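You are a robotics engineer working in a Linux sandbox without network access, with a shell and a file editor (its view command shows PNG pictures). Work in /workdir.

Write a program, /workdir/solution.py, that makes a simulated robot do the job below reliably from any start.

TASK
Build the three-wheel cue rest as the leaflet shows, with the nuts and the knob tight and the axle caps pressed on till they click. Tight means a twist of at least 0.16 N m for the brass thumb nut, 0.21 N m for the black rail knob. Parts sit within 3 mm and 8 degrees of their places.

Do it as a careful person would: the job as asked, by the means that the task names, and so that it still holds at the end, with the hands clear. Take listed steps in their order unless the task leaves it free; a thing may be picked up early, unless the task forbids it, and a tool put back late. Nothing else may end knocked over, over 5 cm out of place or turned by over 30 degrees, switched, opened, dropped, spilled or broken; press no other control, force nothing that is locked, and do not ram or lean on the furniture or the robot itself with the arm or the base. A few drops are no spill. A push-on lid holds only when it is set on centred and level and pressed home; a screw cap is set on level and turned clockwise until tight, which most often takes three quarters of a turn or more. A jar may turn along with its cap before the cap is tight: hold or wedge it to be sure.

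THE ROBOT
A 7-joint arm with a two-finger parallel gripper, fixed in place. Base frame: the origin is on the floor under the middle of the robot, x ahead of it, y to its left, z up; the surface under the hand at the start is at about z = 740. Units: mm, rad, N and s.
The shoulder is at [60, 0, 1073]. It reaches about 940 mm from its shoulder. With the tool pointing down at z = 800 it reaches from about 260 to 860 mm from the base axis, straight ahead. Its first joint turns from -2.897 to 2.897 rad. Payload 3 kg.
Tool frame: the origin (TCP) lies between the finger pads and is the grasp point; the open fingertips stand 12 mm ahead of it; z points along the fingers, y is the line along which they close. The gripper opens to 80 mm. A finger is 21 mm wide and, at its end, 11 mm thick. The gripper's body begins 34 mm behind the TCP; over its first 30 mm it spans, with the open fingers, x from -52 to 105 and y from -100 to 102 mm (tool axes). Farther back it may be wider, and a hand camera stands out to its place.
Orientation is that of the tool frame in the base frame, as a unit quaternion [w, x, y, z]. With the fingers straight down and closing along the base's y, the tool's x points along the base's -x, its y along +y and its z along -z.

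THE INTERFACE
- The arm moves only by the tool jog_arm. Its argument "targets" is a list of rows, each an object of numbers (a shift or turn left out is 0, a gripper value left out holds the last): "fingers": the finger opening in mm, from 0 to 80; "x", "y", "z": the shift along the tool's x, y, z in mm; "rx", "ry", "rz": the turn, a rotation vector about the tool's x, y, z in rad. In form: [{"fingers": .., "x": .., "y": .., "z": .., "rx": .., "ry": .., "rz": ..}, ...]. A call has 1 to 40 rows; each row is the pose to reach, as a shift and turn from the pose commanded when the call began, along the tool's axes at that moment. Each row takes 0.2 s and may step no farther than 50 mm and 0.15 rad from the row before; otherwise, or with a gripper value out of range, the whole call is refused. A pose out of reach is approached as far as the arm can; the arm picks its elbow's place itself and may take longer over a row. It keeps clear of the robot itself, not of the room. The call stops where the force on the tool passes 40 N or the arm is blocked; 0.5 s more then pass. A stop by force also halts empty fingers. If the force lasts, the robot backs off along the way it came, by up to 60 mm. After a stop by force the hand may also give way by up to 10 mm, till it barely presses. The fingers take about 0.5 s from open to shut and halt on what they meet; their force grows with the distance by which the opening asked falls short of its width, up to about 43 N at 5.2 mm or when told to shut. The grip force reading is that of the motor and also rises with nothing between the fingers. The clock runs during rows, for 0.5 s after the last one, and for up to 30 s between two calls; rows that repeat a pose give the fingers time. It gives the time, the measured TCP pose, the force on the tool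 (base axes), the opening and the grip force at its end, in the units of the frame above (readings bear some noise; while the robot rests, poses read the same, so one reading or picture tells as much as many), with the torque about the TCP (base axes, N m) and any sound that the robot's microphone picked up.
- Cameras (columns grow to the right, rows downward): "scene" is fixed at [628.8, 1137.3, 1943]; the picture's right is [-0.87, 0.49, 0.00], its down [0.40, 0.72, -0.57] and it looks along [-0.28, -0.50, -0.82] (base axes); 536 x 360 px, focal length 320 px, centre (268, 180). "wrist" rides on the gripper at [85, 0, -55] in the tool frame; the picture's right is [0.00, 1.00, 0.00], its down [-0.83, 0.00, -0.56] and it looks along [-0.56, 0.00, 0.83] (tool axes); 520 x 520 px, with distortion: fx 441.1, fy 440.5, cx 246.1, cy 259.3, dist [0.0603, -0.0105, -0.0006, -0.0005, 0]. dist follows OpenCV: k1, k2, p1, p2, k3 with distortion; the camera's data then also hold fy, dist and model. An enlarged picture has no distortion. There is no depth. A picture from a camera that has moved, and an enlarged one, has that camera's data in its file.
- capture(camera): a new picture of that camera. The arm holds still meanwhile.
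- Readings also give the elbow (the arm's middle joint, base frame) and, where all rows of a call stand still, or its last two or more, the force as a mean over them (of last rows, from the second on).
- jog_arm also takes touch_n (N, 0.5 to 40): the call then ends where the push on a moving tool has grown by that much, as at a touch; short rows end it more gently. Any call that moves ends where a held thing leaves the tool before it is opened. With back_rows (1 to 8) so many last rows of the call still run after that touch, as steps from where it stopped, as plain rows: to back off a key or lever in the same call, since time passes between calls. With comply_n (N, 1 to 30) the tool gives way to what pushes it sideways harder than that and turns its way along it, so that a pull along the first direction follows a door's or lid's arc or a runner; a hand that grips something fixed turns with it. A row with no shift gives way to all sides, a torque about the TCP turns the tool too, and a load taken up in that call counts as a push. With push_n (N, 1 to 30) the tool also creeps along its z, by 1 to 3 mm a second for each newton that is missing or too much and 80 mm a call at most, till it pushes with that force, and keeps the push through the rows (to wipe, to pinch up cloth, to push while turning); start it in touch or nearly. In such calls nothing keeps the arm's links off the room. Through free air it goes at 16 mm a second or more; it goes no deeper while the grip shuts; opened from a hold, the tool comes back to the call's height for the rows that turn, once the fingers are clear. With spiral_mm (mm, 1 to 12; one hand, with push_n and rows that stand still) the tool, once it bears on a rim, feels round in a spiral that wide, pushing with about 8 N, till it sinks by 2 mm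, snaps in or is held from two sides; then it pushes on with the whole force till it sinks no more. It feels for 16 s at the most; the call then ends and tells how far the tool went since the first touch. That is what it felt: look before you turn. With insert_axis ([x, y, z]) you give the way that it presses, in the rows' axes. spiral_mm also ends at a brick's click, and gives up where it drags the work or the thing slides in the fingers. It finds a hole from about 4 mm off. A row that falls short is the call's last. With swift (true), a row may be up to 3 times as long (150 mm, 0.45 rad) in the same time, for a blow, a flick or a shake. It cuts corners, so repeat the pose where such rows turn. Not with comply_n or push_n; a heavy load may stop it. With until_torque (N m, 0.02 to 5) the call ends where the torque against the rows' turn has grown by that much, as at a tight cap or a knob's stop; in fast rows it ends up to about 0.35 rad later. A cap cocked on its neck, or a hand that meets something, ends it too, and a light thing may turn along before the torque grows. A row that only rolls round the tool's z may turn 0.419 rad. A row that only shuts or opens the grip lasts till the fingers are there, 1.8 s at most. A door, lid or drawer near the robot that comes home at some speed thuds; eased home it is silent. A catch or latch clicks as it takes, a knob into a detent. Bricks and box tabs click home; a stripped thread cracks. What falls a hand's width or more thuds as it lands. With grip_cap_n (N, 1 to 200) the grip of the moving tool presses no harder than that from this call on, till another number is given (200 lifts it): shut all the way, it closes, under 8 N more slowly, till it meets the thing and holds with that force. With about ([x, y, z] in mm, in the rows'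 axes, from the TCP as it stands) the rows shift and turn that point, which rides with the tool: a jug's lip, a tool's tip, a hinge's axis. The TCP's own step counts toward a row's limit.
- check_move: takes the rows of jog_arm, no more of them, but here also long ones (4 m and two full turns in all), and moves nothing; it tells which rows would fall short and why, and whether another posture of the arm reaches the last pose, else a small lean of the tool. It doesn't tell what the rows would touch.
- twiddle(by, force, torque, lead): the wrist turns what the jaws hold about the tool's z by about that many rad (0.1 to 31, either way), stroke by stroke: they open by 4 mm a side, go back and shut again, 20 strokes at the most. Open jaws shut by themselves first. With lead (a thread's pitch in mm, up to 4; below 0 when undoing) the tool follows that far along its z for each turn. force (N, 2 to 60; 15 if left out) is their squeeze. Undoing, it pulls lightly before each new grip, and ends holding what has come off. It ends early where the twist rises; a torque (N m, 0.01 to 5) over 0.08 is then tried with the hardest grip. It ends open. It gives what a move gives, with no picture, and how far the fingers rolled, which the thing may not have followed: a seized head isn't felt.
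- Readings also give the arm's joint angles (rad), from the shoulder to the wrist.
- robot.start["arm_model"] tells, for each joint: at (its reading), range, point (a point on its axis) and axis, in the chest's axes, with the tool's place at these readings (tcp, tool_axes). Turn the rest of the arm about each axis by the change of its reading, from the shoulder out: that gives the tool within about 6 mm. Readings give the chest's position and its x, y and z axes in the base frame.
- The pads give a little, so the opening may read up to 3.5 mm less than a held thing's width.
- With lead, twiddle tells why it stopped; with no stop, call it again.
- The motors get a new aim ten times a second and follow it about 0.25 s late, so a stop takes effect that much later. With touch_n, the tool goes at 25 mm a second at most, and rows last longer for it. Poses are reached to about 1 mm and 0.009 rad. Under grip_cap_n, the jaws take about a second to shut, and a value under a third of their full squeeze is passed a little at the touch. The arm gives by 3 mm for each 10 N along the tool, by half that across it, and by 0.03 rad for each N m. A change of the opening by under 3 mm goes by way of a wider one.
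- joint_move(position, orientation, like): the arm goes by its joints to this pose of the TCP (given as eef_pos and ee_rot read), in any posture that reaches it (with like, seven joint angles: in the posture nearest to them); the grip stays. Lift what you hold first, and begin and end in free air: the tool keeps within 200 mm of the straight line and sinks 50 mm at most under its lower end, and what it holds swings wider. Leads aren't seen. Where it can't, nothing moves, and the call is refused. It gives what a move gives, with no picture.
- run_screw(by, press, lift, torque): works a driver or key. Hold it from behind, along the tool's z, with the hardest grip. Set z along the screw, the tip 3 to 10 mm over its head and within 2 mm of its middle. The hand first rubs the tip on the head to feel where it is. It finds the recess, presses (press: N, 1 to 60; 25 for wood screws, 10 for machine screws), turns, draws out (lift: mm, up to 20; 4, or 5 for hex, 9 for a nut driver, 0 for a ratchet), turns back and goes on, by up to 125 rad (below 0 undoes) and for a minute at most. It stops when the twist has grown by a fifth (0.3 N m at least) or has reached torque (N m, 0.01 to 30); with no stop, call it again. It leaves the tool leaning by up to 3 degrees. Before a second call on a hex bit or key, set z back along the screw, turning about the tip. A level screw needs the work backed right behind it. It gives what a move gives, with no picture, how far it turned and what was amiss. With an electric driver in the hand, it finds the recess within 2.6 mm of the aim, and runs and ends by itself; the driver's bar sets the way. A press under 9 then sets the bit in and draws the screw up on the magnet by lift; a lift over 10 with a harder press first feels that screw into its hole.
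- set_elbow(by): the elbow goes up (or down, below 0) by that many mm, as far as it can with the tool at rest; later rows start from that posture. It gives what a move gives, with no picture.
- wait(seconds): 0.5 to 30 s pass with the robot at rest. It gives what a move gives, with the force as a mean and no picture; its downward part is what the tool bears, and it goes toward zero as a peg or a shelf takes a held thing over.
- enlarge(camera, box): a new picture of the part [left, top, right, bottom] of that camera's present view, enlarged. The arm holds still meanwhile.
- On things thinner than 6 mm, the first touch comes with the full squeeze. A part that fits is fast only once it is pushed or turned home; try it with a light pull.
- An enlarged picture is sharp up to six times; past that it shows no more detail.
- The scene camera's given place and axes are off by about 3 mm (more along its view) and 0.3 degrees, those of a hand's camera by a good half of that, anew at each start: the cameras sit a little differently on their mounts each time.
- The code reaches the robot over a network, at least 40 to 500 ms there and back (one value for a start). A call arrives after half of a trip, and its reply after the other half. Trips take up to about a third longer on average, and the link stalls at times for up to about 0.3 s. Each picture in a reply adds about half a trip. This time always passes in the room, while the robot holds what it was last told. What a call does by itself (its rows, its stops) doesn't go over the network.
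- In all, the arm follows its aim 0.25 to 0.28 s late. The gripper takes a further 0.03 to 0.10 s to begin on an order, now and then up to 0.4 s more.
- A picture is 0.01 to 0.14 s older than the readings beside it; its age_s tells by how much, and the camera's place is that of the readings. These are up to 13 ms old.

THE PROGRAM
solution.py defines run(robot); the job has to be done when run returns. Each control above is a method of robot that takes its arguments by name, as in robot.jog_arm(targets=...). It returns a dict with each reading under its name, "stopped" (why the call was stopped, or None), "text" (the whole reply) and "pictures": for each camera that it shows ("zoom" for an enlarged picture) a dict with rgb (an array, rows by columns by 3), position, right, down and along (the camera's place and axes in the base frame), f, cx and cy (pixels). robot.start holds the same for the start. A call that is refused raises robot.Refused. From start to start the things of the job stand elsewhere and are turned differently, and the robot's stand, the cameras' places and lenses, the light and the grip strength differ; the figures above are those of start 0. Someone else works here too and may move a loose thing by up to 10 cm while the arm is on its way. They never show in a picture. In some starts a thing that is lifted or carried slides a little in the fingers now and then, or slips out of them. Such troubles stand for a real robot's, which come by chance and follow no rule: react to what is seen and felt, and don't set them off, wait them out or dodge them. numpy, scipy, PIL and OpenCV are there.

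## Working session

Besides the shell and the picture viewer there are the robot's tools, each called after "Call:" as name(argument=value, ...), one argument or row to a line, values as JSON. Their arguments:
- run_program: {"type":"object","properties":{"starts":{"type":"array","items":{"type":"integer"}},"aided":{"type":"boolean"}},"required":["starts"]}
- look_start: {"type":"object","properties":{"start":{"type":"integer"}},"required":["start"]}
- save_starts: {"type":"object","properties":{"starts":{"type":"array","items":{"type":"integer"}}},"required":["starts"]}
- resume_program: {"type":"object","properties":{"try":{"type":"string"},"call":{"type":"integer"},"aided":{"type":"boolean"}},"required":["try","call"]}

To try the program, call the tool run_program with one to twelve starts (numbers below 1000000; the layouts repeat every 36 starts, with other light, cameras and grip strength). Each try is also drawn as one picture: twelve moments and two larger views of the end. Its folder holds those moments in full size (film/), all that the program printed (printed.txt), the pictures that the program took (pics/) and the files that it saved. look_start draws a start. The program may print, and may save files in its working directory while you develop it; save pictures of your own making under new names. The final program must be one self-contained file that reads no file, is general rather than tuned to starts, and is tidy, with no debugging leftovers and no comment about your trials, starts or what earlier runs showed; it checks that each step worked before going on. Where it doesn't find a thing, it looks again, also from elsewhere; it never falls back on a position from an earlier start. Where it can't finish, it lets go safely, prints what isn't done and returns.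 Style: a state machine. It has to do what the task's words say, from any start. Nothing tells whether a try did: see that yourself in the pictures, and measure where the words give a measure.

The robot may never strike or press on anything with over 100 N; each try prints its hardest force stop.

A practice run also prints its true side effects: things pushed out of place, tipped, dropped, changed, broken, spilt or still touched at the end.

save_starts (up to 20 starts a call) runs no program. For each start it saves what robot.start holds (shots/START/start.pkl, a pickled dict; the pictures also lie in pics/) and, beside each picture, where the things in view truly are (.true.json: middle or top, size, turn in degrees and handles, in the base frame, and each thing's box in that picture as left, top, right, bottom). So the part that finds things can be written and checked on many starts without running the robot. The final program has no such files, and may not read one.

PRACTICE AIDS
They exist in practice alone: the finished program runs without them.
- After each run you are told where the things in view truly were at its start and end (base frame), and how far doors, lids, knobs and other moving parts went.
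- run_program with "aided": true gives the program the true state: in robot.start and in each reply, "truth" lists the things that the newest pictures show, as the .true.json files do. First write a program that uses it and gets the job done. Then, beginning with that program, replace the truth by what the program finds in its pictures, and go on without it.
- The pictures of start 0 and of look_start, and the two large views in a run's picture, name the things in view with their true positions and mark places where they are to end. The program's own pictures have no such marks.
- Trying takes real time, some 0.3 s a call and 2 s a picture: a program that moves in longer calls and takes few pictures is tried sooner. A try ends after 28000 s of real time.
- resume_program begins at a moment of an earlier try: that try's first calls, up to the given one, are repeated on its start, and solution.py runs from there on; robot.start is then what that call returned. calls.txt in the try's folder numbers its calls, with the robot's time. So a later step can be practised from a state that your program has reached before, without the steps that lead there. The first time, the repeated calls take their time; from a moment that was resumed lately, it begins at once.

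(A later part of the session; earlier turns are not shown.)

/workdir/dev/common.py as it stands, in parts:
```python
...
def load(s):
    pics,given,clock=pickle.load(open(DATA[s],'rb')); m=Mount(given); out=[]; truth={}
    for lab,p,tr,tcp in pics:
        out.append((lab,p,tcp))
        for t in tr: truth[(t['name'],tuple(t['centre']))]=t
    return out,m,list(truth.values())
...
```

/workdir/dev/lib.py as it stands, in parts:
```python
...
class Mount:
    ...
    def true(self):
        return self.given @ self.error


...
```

```bash
cd /workdir && python3 -c "
import json
t=json.load(open('shots/0/pics/000_wrist.true.json'))
print(type(t)); 
for x in (t if isinstance(t,list) else t.get('things',[]))[:4]: print(x)
"; grep -rh "reach\|short" runs/*/log.txt runs/*/printed.txt | cut -c1-260 | sort | uniq -c | sort -rn | head -12; sed -n 1,60p runs/008_start18/log.txt | cut -c1-330; head -5 runs/015_start0/calls.txt | cut -c1-300
```

```text
<class 'dict'>
{'name': 'blue slide arm', 'centre': [813.0, -278.0, 757.0], 'size': [80.0, 20.0, 35.0], 'yaw': -147.0, 'tilt': 0, 'foot_top_z': [740.0, 775.0], 'box': [204, 402, 250, 459]}
{'name': 'wide steel washer', 'centre': [562.0, -138.0, 758.0], 'size': [19.0, 19.0, 2.0], 'yaw': -135.0, 'tilt': 0, 'foot_top_z': [757.0, 759.0], 'box': [353, 270, 375, 287]}
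{'name': 'white nylon spacer', 'centre': [419.0, -441.0, 753.0], 'size': [14.0, 14.0, 8.0], 'yaw': -141.0, 'tilt': 0, 'foot_top_z': [749.0, 757.0], 'box': [-1, 119, 24, 142]}
{'name': 'blue slide arm', 'centre': [675.0, -124.0, 766.0], 'size': [80.0, 20.0, 35.0], 'yaw': 71.0, 'tilt': 0, 'foot_top_z': [749.0, 784.0], 'box': [324, 339, 398, 373]}
      1 {'stopped': None, 'text': 'would fall short: row 2 (row 2: the arm is stretched; short by 63.0 mm and 0.0 rad; no clear posture reaches the last pose from here)', 'would fall short': 'row 2 (row 2: the arm is stretched; short by 63.0 mm and 0.0 rad; no clear p
      1 {'stopped': None, 'text': 'would fall short: row 2 (row 2: the arm is stretched; short by 42.0 mm and 0.0 rad; no clear posture reaches the last pose from here)', 'would fall short': 'row 2 (row 2: the arm is stretched; short by 42.0 mm and 0.0 rad; no clear p
      1 {'stopped': None, 'text': 'would fall short: row 2 (row 2: the arm is stretched; short by 147.0 mm and 0.0 rad; no clear posture reaches the last pose from here)', 'would fall short': 'row 2 (row 2: the arm is stretched; short by 147.0 mm and 0.0 rad; no clear
      1 {'stopped': None, 'text': 'would fall short: row 2 (row 2: the arm is stretched; short by 101.0 mm and 0.0 rad; no clear posture reaches the last pose from here)', 'would fall short': 'row 2 (row 2: the arm is stretched; short by 101.0 mm and 0.0 rad; no clear
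      1 9     ('seek', 1.1) ["out of reach, approached as far as the arm can: row 12 (row 12: the arm would meet the robot's body; short by 9.0 mm and 0.017 rad)"]
      1 9     ('seek', 1.0) ["out of reach, approached as far as the arm can: row 11 (row 11: the arm would meet the robot's body; short by 44.0 mm and 0.105 rad)"]
      1 4     ('seek', 0.5) ["out of reach, approached as far as the arm can: row 3 (row 3: the arm would meet the robot's body; short by 21.0 mm and 0.052 rad)"]
[510.36 189.12 761.53] [-2.75  3.98 -1.17] [ 84.99  -0.   -55.26] [-1.83 -1.65  0.45] 0.9994903882928413
arm at [470.95 429.3  754.78] [0. 0. 1.] [0.59 0.71]
   settle [ 1.19  0.11 -1.23] tcp [ 1.01 -0.59 -0.62]
   settle [-0.54 -0.91 -0.1 ] tcp [-0.79 -1.39  0.48]
   settle [-0.14  0.39 -0.2 ] tcp [-0.49  0.01  0.18]
arm grip wrist_force: [-0.3, 0.0, 0.3] | mean force: [-0.01, 0.1, -0.21] | moment: [-0.01, -0.02, 0.0] | grip_width: 18.8 | gripper_force: 25.8
  lifted wrist_force: [0.0, -0.5, -0.5] | mean force: [-0.24, -0.16, 0.23] | moment: [0.02, 0.0, 0.0] | grip_width: 18.8 | gripper_force: 25.7
  inhand [12.42  0.    9.15] -> [12.45 -0.03  8.71] [ -0.37  -0.1  -57.3 ] [0.57]
   settle [ 0.74 -0.36  0.08] tcp [ 0.74 -1.08  0.37]
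   settle [ 0.04 -0.56  0.18] tcp [-0.16 -0.98  0.47]
   settle [-0.26  0.54 -0.73] tcp [-0.66  0.22 -0.53]
   settle [-0.36  0.42  0.77] tcp [-0.56  0.02  0.67]
   settle [ 0.14 -0.35 -0.32] tcp [-0.36 -0.78 -0.23]
   settle [ 0.44  0.83 -0.42] tcp [ 0.34  0.52 -0.13]
  down: above seat [ 0.56  0.07 -0.17] wrist_force: [-0.1, -0.2, 0.0] | moment: [0.0, -0.07, -0.05] | grip_width: 18.8 | gripper_force: 25.5 | stopped in row 15: the force on the tool changed by as much as was asked; the commanded pose now lies on the row's line, as far along as the tool got
arm at [452.32 189.15 766.67] [ 0.   -0.01  1.  ] [0.45 0.63]
arm vs seat [ 0.13 -0.05 -0.09]
washer at [504.51 349.31 758.63] [0.01 0.01 1.  ] [0.62 0.72]
   settle [ 0.16  1.05 -0.72] tcp [-0.69  0.21 -0.47]
   settle [ 0.16  1.05 -0.71] tcp [-0.59  0.21 -0.47]
   settle [-0.76 -0.75  0.96] tcp [-0.89 -1.19  1.23]
   settle [ 0.25 -0.16 -0.04] tcp [ 0.01 -0.69  0.23]
washer grip wrist_force: [-0.4, -0.1, 0.1] | mean force: [0.16, -0.24, 0.17] | moment: [-0.01, 0.0, -0.01] | grip_width: 18.8 | gripper_force: 25.7
  lifted wrist_force: [0.0, -0.8, -0.2] | mean force: [-0.27, 0.02, 0.42] | moment: [0.02, -0.04, -0.01] | grip_width: 18.8 | gripper_force: 25.5
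  inhand [-0.09  0.    9.54] -> [-0.61  0.01  9.04] [ -0.09  -2.83 -57.23] [0.7]
   settle [0.38 0.79 0.68] tcp [-0.1   0.33  0.89]
   settle [ 0.47  0.5  -0.24] tcp [-0.1   0.33 -0.51]
   settle [-0.16 -0.69 -0.38] tcp [-0.6  -1.27  0.09]
   settle [-0.83  0.19 -0.34] tcp [-0.9  -0.17 -0.21]
   settle [-0.83  0.19 -0.34] tcp [-0.9  -0.27 -0.21]
   settle [ 0.56 -0.53 -0.46] tcp [ 0.4  -0.67 -0.21]
  down: above seat [0.5  0.61 2.71] wrist_force: [3.8, -0.9, 0.4] | moment: [-0.01, -0.02, 0.0] | grip_width: 18.8 | gripper_force: 25.8
nut at [618.37 -91.7  757.24] [0.   0.01 1.  ] [0.39 0.49]
   settle [-0.87  0.49  1.06] tcp [-0.93  0.3   1.14]
   settle [ 0.34  0.18 -0.73] tcp [ 0.07 -0.4  -0.86]
nut grip wrist_force: [-0.7, -0.3, 0.6] | mean force: [0.2, 0.14, -0.05] | moment: [0.03, 0.0, -0.01] | grip_width: 24.5 | gripper_force: 26.1
  lifted wrist_force: [0.9, -0.1, -0.3] | mean force: [-0.38, -0.2, 0.39] | moment: [0.05, 0.01, -0.02] | grip_width: 24.5 | gripper_force: 25.9
  inhand [-0.35  0.   10.73] -> [-1.41 -0.   10.93] [  0.21   0.13 -57.3 ] [0.5]
   settle [ 1.38  1.12 -0.71] tcp [ 1.24  0.77 -0.62]
   settle [ 0.18  0.39 -0.  ] tcp [-0.06 -0.33  0.08]
   settle [-0.51 -0.99  0.21] tcp [-0.46 -1.43  0.38]
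   settle [-0.82 -0.2   0.2 ] tcp [-0.96 -0.43  0.08]
   settle [0.47 0.84 0.58] tcp [0.44 0.17 0.78]
   settle [ 0.06 -0.48 -0.13] tcp [-0.16 -1.03 -0.12]
  down: above seat [0.79 0.16 5.42] wrist_force: [-0.7, -1.7, -0.9] | moment: [0.04, 0.05, 0.05] | grip_width: 24.5 | gripper_force: 25.7 | stopped in row 6: the force on the tool changed by as much as was asked; the commanded pose now lies on the row's line, as far along as the tool got
  twiddle 62 [429.1 187.5 793.9] 3.6954791316435798 wrist_force: [-0.1, -0.6, 0.9] | mean force: [0.11, 0.11, -0.26] | moment: [-0.02, -0.04, 0.0] | grip_width: 38.5 | gripper_force: 0.0 | fingers rolled: 17.802 | strokes: 7
  twiddle 61 [429.5 187.8 790.7] 3.6836186146560226 wrist_force: [-0.6, -0.4, -0.5] | mean force: [0.12, 0.03, 0.2] | moment: [0.0, 0.02, -0.02] | grip_width: 38.5 | gripper_force: 0.0 | fingers rolled: 15.708 | strokes: 6
  twiddle 70 [427.8 185.4 790.6] 3.4308704702989776 wrist_force: [-0.1, 0.0, 0.0] | mean force: [-0.32, 0.0, 0.04] | moment: [-0.02, 0.04, -0.01] | grip_width: 38.8 | gripper_force: 0.1 | fingers rolled: 15.708 | strokes: 7
  twiddle 58 [429.  187.1 790.2] -0.16001614081669402 wrist_force: [-0.4, 0.2, -1.2] | mean force: [0.01, 0.18, 0.03] | moment: [-0.01, 0.03, 0.03] | grip_width: 39.5 | gripper_force: 0.0 | fingers rolled: 7.714 | strokes: 6 | stopped: the twist at the wrist rose to the torque asked for
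nut at [428.46 187.16 780.69] [-0.02  0.    1.  ] [0.36 0.57]
arm at [450.24 187.53 766.13] [ 0. -0.  1.] [0.35 0.43]
arm vs seat [-1.95 -1.68 -0.63]
spacer at [491.14 -83.74 753.73] [-0.    0.01  1.  ] [0.58 0.62]
   settle [0.43 0.86 0.99] tcp [0.14 0.56 1.43]
   settle [-0.44  0.59  0.22] tcp [-0.66  0.06  0.23]
   settle [-0.05 -0.45 -0.77] tcp [-0.26 -0.74 -0.67]
spacer grip wrist_force: [-1.0, 0.0, 0.3] | mean force: [0.2, -0.28, 0.08] | moment: [0.01, -0.01, -0.01] | grip_width: 13.7 | gripper_force: 26.4
  lifted wrist_force: [-0.5, -1.0, -0.6] | mean force: [-0.2, 0.08, 0.46] | moment: [0.04, -0.01, 0.01] | grip_width: 13.7 | gripper_force: 25.4
  inhand [-0.06  0.   10.77] -> [-1.65  0.01 10.79] [ -0.21  -0.03 -57.3 ] [0.44]
   settle [ 0.77  1.24 -1.2 ] tcp [ 0.39  0.74 -1.08]
1 1.6 s jog_arm
2 4.0 s jog_arm
3 5.2 s jog_arm
4 8.9 s jog_arm
5 10.5 s wait
```

View /workdir/tmp/leaf.png

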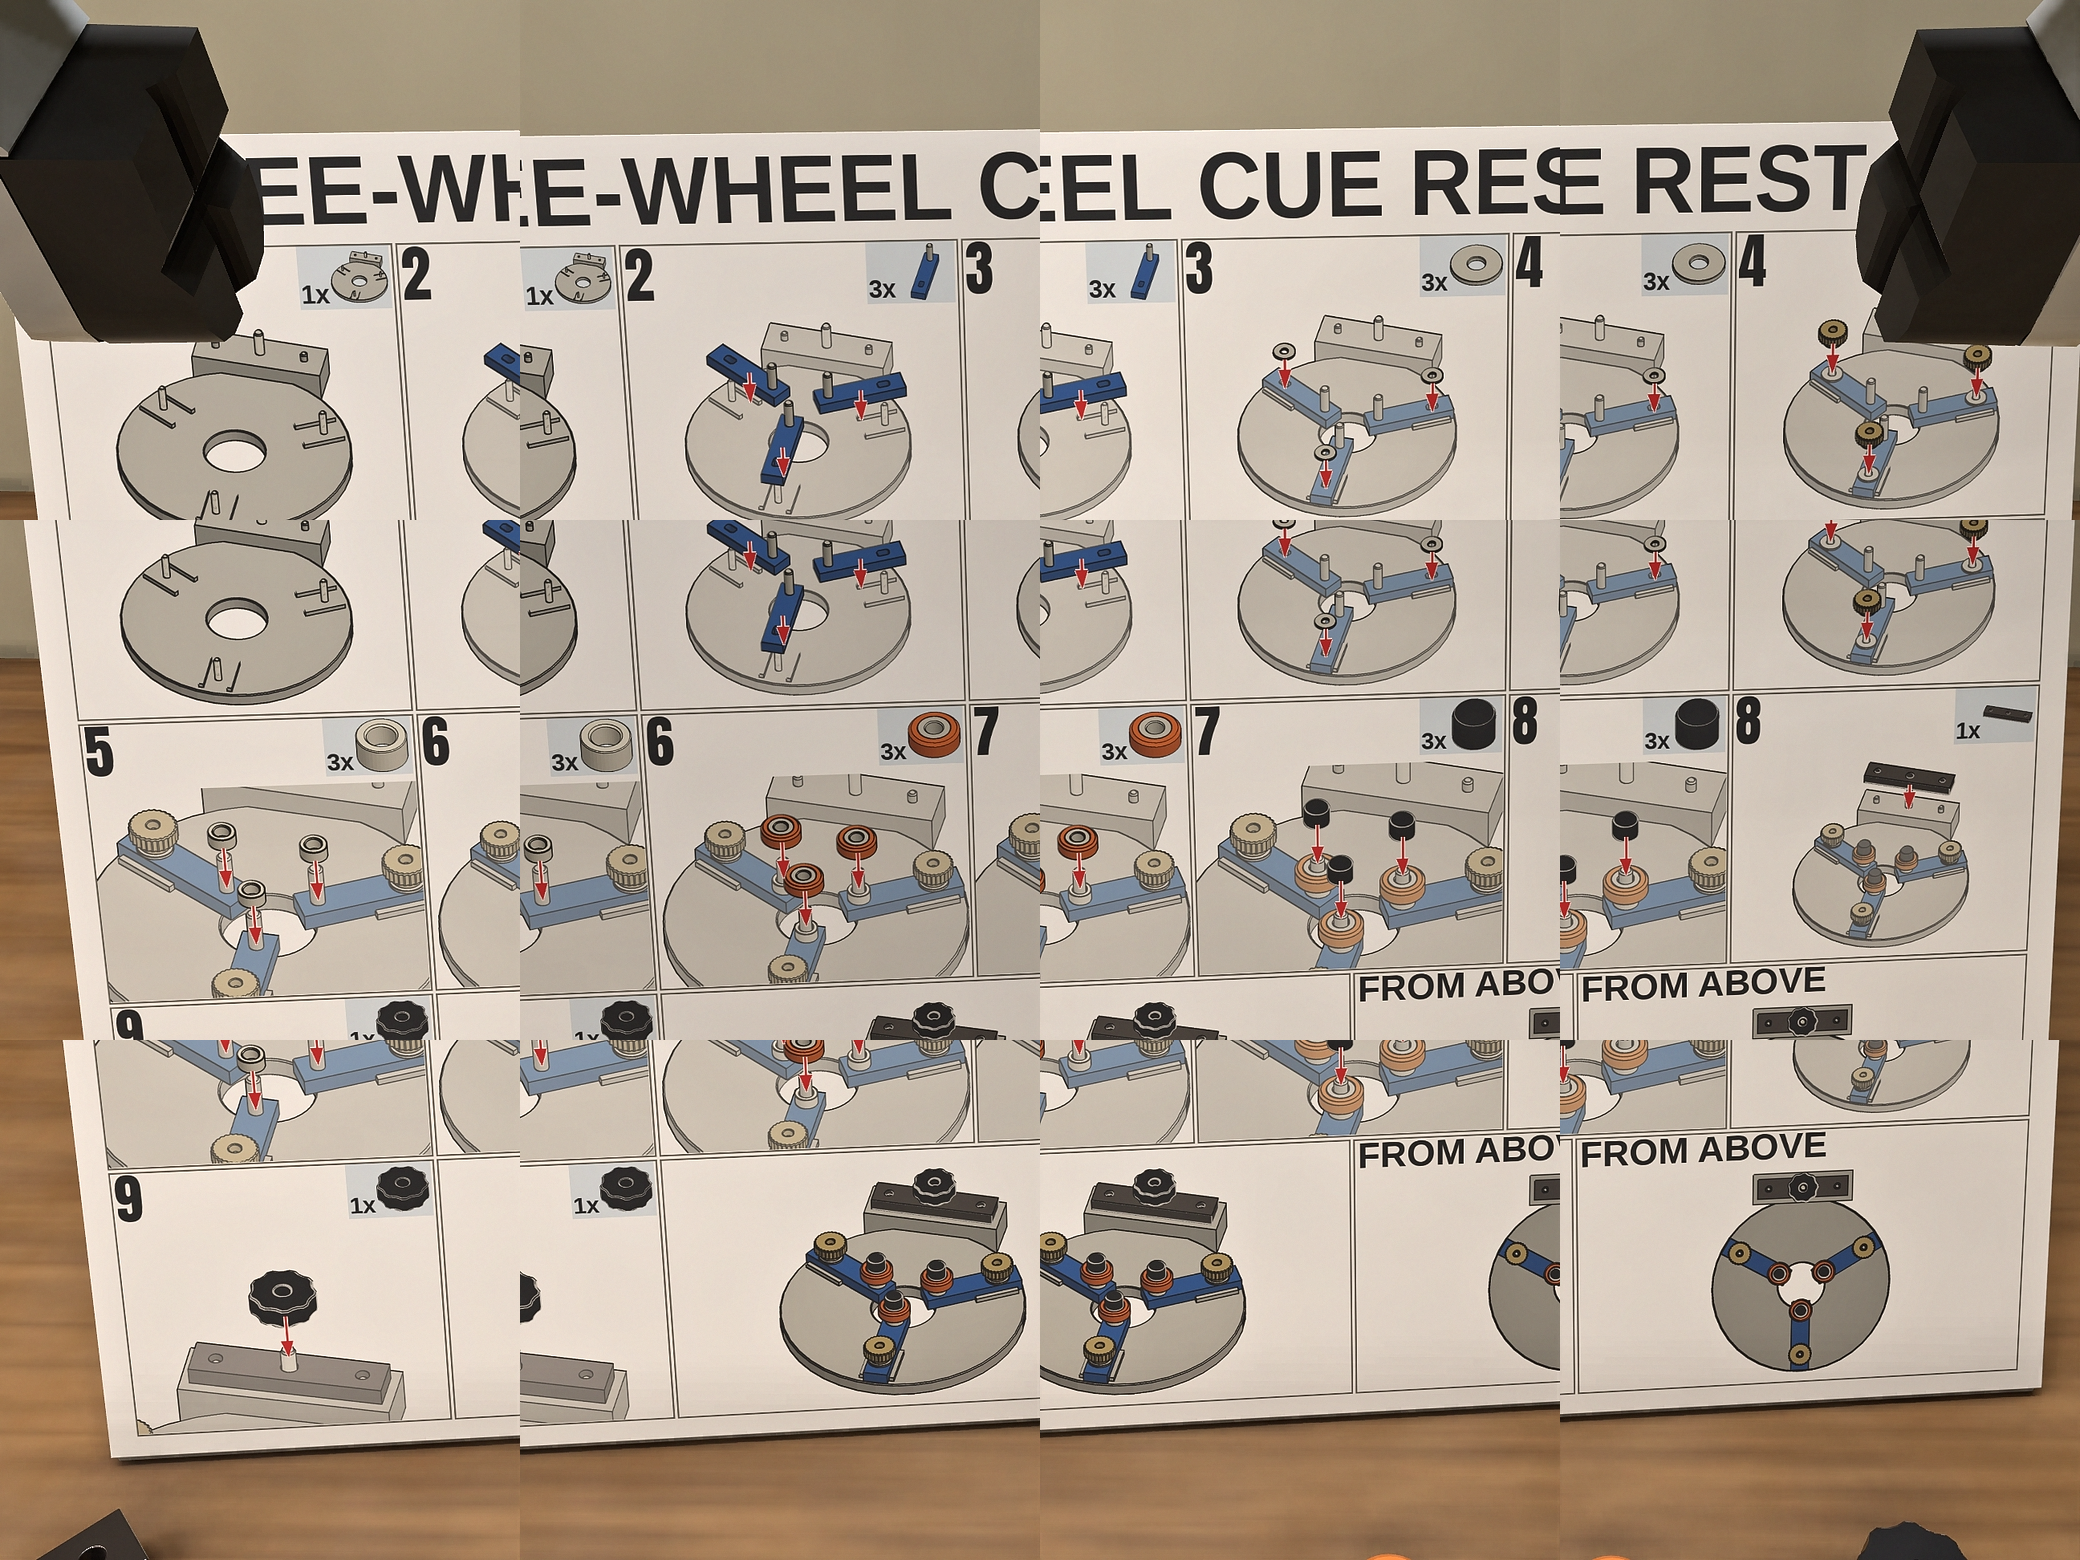

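```bash
cd /workdir && python3 --version; df -h . | tail -1; du -sh runs; ls runs/013_start1/pics | head -5; ls runs/013_start1/pics | wc -l; cat runs/013_start1/pics/$(ls runs/013_start1/pics | grep json | sed -n 4p); echo; cat runs/011_start18/log.txt | cut -c1-250; sed -n 60,140p runs/008_start18/log.txt | grep -v settle | cut -c1-260; cat runs/010_start18/log.txt | cut -c1-200 | head -30
```

```text
Python 3.13.15
/dev/vda        252G  2.2G   79G   3% /
798M	runs
000_scene.json
000_scene.png
000_wrist.json
000_wrist.png
002_zoom.json
124
{"position": [203.9, 337.1, 1074.3], "right": [-0.9206, 0.3906, 0.0012], "down": [0.3603, 0.8481, 0.3886], "along": [0.1507, 0.3581, -0.9215], "f": 558.8, "cx": 259.2, "cy": 259.4, "age_s": 0.134}
7 [{'name': 'blue slide arm', 'centre': [453.0, 189.0, 778.0], 'size': [80.0, 20.0, 35.0], 'yaw': 180.0, 'tilt': 0, 'foot_top_z': [761.0, 796.0]}, {'name': 'blue slide arm', 'centre': [447.0, 533.0, 766.0], 'size': [80.0, 20.0, 35.0], 'yaw': -14.0, '
19 0.1 0.05 from 0.883 turned 0.219 -0.11 24.5 ['stopped in row 5: the torque grew by the'] [('blue sli', 180.0), ('blue sli', -14.0), ('blue sli', 21.0), ('brass th', -86.0)]
28 0.14 0.05 from 0.666 turned 0.079 -0.08 24.6 ['stopped in row 3: the torque grew by the'] [('blue sli', 180.0), ('blue sli', -14.0), ('blue sli', 21.0), ('brass th', -90.0)]
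39 0.18 0.05 from 0.589 turned 0.088 -0.09 24.3 ['stopped in row 3: the torque grew by the'] [('blue sli', 180.0), ('blue sli', -14.0), ('blue sli', 21.0), ('brass th', -94.0)]
51 0.22 0.05 from 0.504 turned 0.086 -0.11 24.5 ['stopped in row 3: the torque grew by the'] [('blue sli', 180.0), ('blue sli', -14.0), ('blue sli', 21.0), ('brass th', -98.0)]
63 0.26 0.05 from 0.419 turned 0.092 -0.05 24.3 ['stopped in row 3: the torque grew by the'] [('blue sli', 180.0), ('blue sli', -14.0), ('blue sli', 21.0), ('brass th', -102.0)]
75 0.26 0.15 from 0.329 turned 0.041 -0.07 24.6 ['stopped in row 2: the torque grew by the'] [('blue sli', 180.0), ('blue sli', -14.0), ('blue sli', 21.0), ('brass th', -104.0)]
89 0.3 0.15 from 0.288 turned 0.577 0.09 24.8 ['stopped in row 6: the torque grew by the'] [('blue sli', 179.0), ('blue sli', -14.0), ('blue sli', 21.0), ('brass th', -105.0)]
106 0.34 0.15 from 1.704 turned 1.194 0.1 24.6 [] [('blue sli', 179.0), ('blue sli', -14.0), ('blue sli', 21.0), ('brass th', -105.0)]
115 0.34 0.4 from 0.503 turned 1.197 -0.01 24.5 [] [('blue sli', 179.0), ('blue sli', -14.0), ('blue sli', 21.0), ('brass th', -105.0)]
126 0.4 0.4 from 1.307 turned 1.197 0.17 25.0 [] [('blue sli', 179.0), ('blue sli', -14.0), ('blue sli', 21.0), ('brass th', -106.0)]
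  down: above seat [0.61 0.73 0.08] wrist_force: [0.4, -0.4, 1.4] | moment: [0.04, -0.03, 0.02] | grip_width: 13.7 | gripper_force: 25.8 | stopped in row 16: the force on the tool changed by as much as was asked; the commanded pose now lies on the row's line, 
wheel at [ 566.53 -197.17  745.91] [0. 0. 1.] [0.65 0.7 ]
wheel grip wrist_force: [0.0, 0.2, 1.2] | mean force: [-0.3, 0.57, 1.69] | moment: [0.02, -0.03, 0.0] | grip_width: 24.5 | gripper_force: 25.8
  lifted wrist_force: [-0.3, -0.7, 0.0] | mean force: [-0.35, 0.1, 0.42] | moment: [-0.02, 0.0, -0.01] | grip_width: 24.5 | gripper_force: 25.6
  inhand [-0.25  0.    9.59] -> [-0.42  0.    9.33] [  0.04   0.03 -57.3 ] [0.61]
  down: above seat [-0.01  0.47  5.84] wrist_force: [0.8, -0.6, -0.4] | moment: [-0.02, -0.04, -0.04] | grip_width: 24.5 | gripper_force: 25.5 | stopped in row 9: the force on the tool changed by as much as was asked; the commanded pose now lies on the row's l
cap at [688.63 -83.87 745.94] [0.01 0.01 1.  ] [0.54 0.69]
cap grip wrist_force: [0.6, 1.1, -0.1] | mean force: [0.08, 0.23, -0.05] | moment: [-0.02, 0.04, -0.03] | grip_width: 14.0 | gripper_force: 26.1
  lifted wrist_force: [0.3, -0.2, 1.1] | mean force: [-0.39, 0.12, 0.51] | moment: [0.02, 0.01, 0.04] | grip_width: 14.0 | gripper_force: 26.3
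  inhand [ 0.28  0.   10.91] -> [ 0.53  0.03 10.05] [ -0.6   -0.44 -57.3 ] [0.59]
  down: above seat [0.92 0.64 6.12] wrist_force: [0.0, -0.9, 1.7] | moment: [-0.02, -0.01, -0.01] | grip_width: 14.0 | gripper_force: 25.6 | stopped in row 3: the force on the tool changed by as much as was asked; the commanded pose now lies on the row's line,
  push 6 [ 0.36  0.31 23.56] wrist_force: [-3.5, -1.8, 4.3] | mean force: [-2.04, -1.3, 3.85] | moment: [-0.04, 0.03, 0.0] | grip_width: 14.0 | gripper_force: 25.8 | heard: snap
  push 10 [ 0.46  0.31 23.56] wrist_force: [-4.7, -2.9, 10.1] | mean force: [-4.98, -2.44, 9.57] | moment: [-0.05, 0.06, 0.01] | grip_width: 14.0 | gripper_force: 26.1
  push 15 [ 0.56  0.53 23.46] wrist_force: [-6.4, -3.2, 14.6] | mean force: [-6.35, -3.46, 14.74] | moment: [-0.02, 0.08, 0.03] | grip_width: 14.0 | gripper_force: 26.7
  push 20 [ 1.53  0.55 18.76] wrist_force: [-3.2, -4.8, 18.2] | mean force: [-4.08, -3.22, 16.55] | moment: [-0.04, 0.03, 0.02] | grip_width: 14.0 | gripper_force: 25.8
  push 28 [ 1.63  0.65 18.66] wrist_force: [-5.8, -5.4, 29.4] | mean force: [-5.37, -5.44, 27.65] | moment: [-0.07, 0.09, 0.01] | grip_width: 14.1 | gripper_force: 26.1
cap at [479.36 187.39 795.43] [0.   0.01 1.  ] [0.6  0.71]
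bar at [648.43 354.04 754.45] [0.03 0.03 1.  ] [0.66 0.57]
bar grip wrist_force: [-0.3, -0.1, -0.5] | mean force: [-0.39, 0.02, 0.13] | moment: [0.01, 0.03, 0.01] | grip_width: 21.7 | gripper_force: 26.0
  lifted wrist_force: [0.5, -0.8, -1.7] | mean force: [-0.34, -0.66, -0.96] | moment: [-0.01, 0.02, 0.02] | grip_width: 21.7 | gripper_force: 25.8
  inhand [-0.71  0.    8.74] -> [-0.1   0.05  8.47] [  0.03  -0.86 -57.29] [0.61]
  down: above seat [ 1.02  0.94 23.44] wrist_force: [-0.8, -0.1, -0.2] | moment: [-0.02, 0.02, 0.02] | grip_width: 21.7 | gripper_force: 26.5 | stopped in row 3: the force on the tool changed by as much as was asked; the commanded pose now lies on the row's li
knob at [667.24  -4.79 759.24] [-0.  0.  1.] [0.59 0.66]
knob grip wrist_force: [-0.2, -0.7, 0.0] | mean force: [-0.1, 0.21, 0.12] | moment: [0.02, -0.01, 0.04] | grip_width: 32.0 | gripper_force: 25.7
  lifted wrist_force: [0.1, 0.1, 0.7] | mean force: [-0.04, -0.12, 0.5] | moment: [0.03, 0.03, -0.04] | grip_width: 32.0 | gripper_force: 26.7
  inhand [0.41 0.   9.52] -> [-0.46  0.   13.07] [ -0.5   -0.12 -57.3 ] [0.56]
  down: above seat [ 0.41  0.73 13.74] wrist_force: [0.1, -0.7, -0.1] | moment: [0.0, 0.0, -0.01] | grip_width: 32.0 | gripper_force: 26.1 | stopped in row 2: the force on the tool changed by as much as was asked; the commanded pose now lies on the row's line,
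  twiddle 63 [620.5 191.7 819.6] 3.591630430697545 wrist_force: [0.1, -0.2, -0.3] | mean force: [0.74, -0.35, -0.24] | moment: [-0.03, -0.01, 0.0] | grip_width: 50.2 | gripper_force: 0.1 | fingers rolled: 14.172 | strokes: 7
  twiddle 78 [619.6 190.8 815.7] -1.1315562837539817 wrist_force: [-0.5, -0.1, 0.7] | mean force: [0.07, 0.32, 0.27] | moment: [0.03, -0.03, -0.03] | grip_width: 49.5 | gripper_force: 0.0 | fingers rolled: 15.045 | strokes: 7
  twiddle 71 [619.8 189.5 813.2] 0.21837898020785618 wrist_force: [0.0, 0.1, 0.6] | mean force: [-0.18, 0.18, -0.06] | moment: [0.02, 0.02, 0.0] | grip_width: 50.3 | gripper_force: 0.1 | fingers rolled: 13.84 | strokes: 7 | stopped: the twist at the wrist rose
knob at [619.42 189.2  795.09] [-0.02 -0.    1.  ] [0.69 0.67]
137 clock: 269.5
eef_pos: [430.9, 189.4, 791.0]
ee_rot: [0.003, -0.625, 0.78, -0.002]
wrist_force: [0.1, -1.4, 0.1]
moment: [0.04, -0.03, 0.03]
grip_width: 24.2
gripper_force: 26.1
joint angles: [0.59, 0.274, -0.093, 2.653, 0.115, 0.208, -0.963]
elbow: [201.5, 85.0, 1356.8]
joints allow a turn about the tool's z of: [3.84, -3.665]
chest position: [-0.1, -0.0, 1073.0]
chest axes: [[1.0, 0.0, 0.0], [0.0, 1.0, 0.0], [0.0, 0.0, 1.0]]
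stopped in row 7: the torque grew by the amount asked; the commanded pose is now the measured one
148 0.782 [0.05, 0.04, 0.06, 0.03] 0.045 24.2 []
161 0.685 [0.08, 0.07, 0.0, 0.04] 0.048 24.2 []
170 0.583 [0.06, 0.01, 0.03, 0.02] 0.03 24.2 []
180 0.488 [0.15, 0.02, 0.09, -0.03] 0.058 24.2 []
191 0.386 [0.15, 0.1, 0.08, 0.06] 0.098 24.2 []
206 0.285 [0.14, 0.04, 0.12, 0.08] 0.095 24.6 []
221 0.191 [0.22, 0.11, 0.09, 0.01] 0.108 25.0 []
234 0.088 [0.13, 0.11, 0.09, -0.02] 0.077 25.1 []
247 -0.017 [0.0, -0.05, 0.03, -0.02] -0.01 25.0 []
260 -0.116 [-0.05, -0.05, -0.08, -0.02] -0.05 24.6 []
271 -0.212 [0.15, 0.07, 0.1, 0.04] 0.09 24.6 []
284 -0.313 [0.18, 0.14, 0.03, 0.09] 0.11 24.7 []
297 -0.415 [0.08, 0.04, 0.01, 0.04] 0.042 25.2 []
309 -0.517 [0.0, 0.03, -0.01, -0.01] 0.002 25.2 []
318 -0.613 [0.04, -0.02, 0.01, 0.0] 0.008 24.5 []
329 -0.712 [0.14, 0.09, 0.0, 0.02] 0.062 24.4 []
330 clock: 358.1
```

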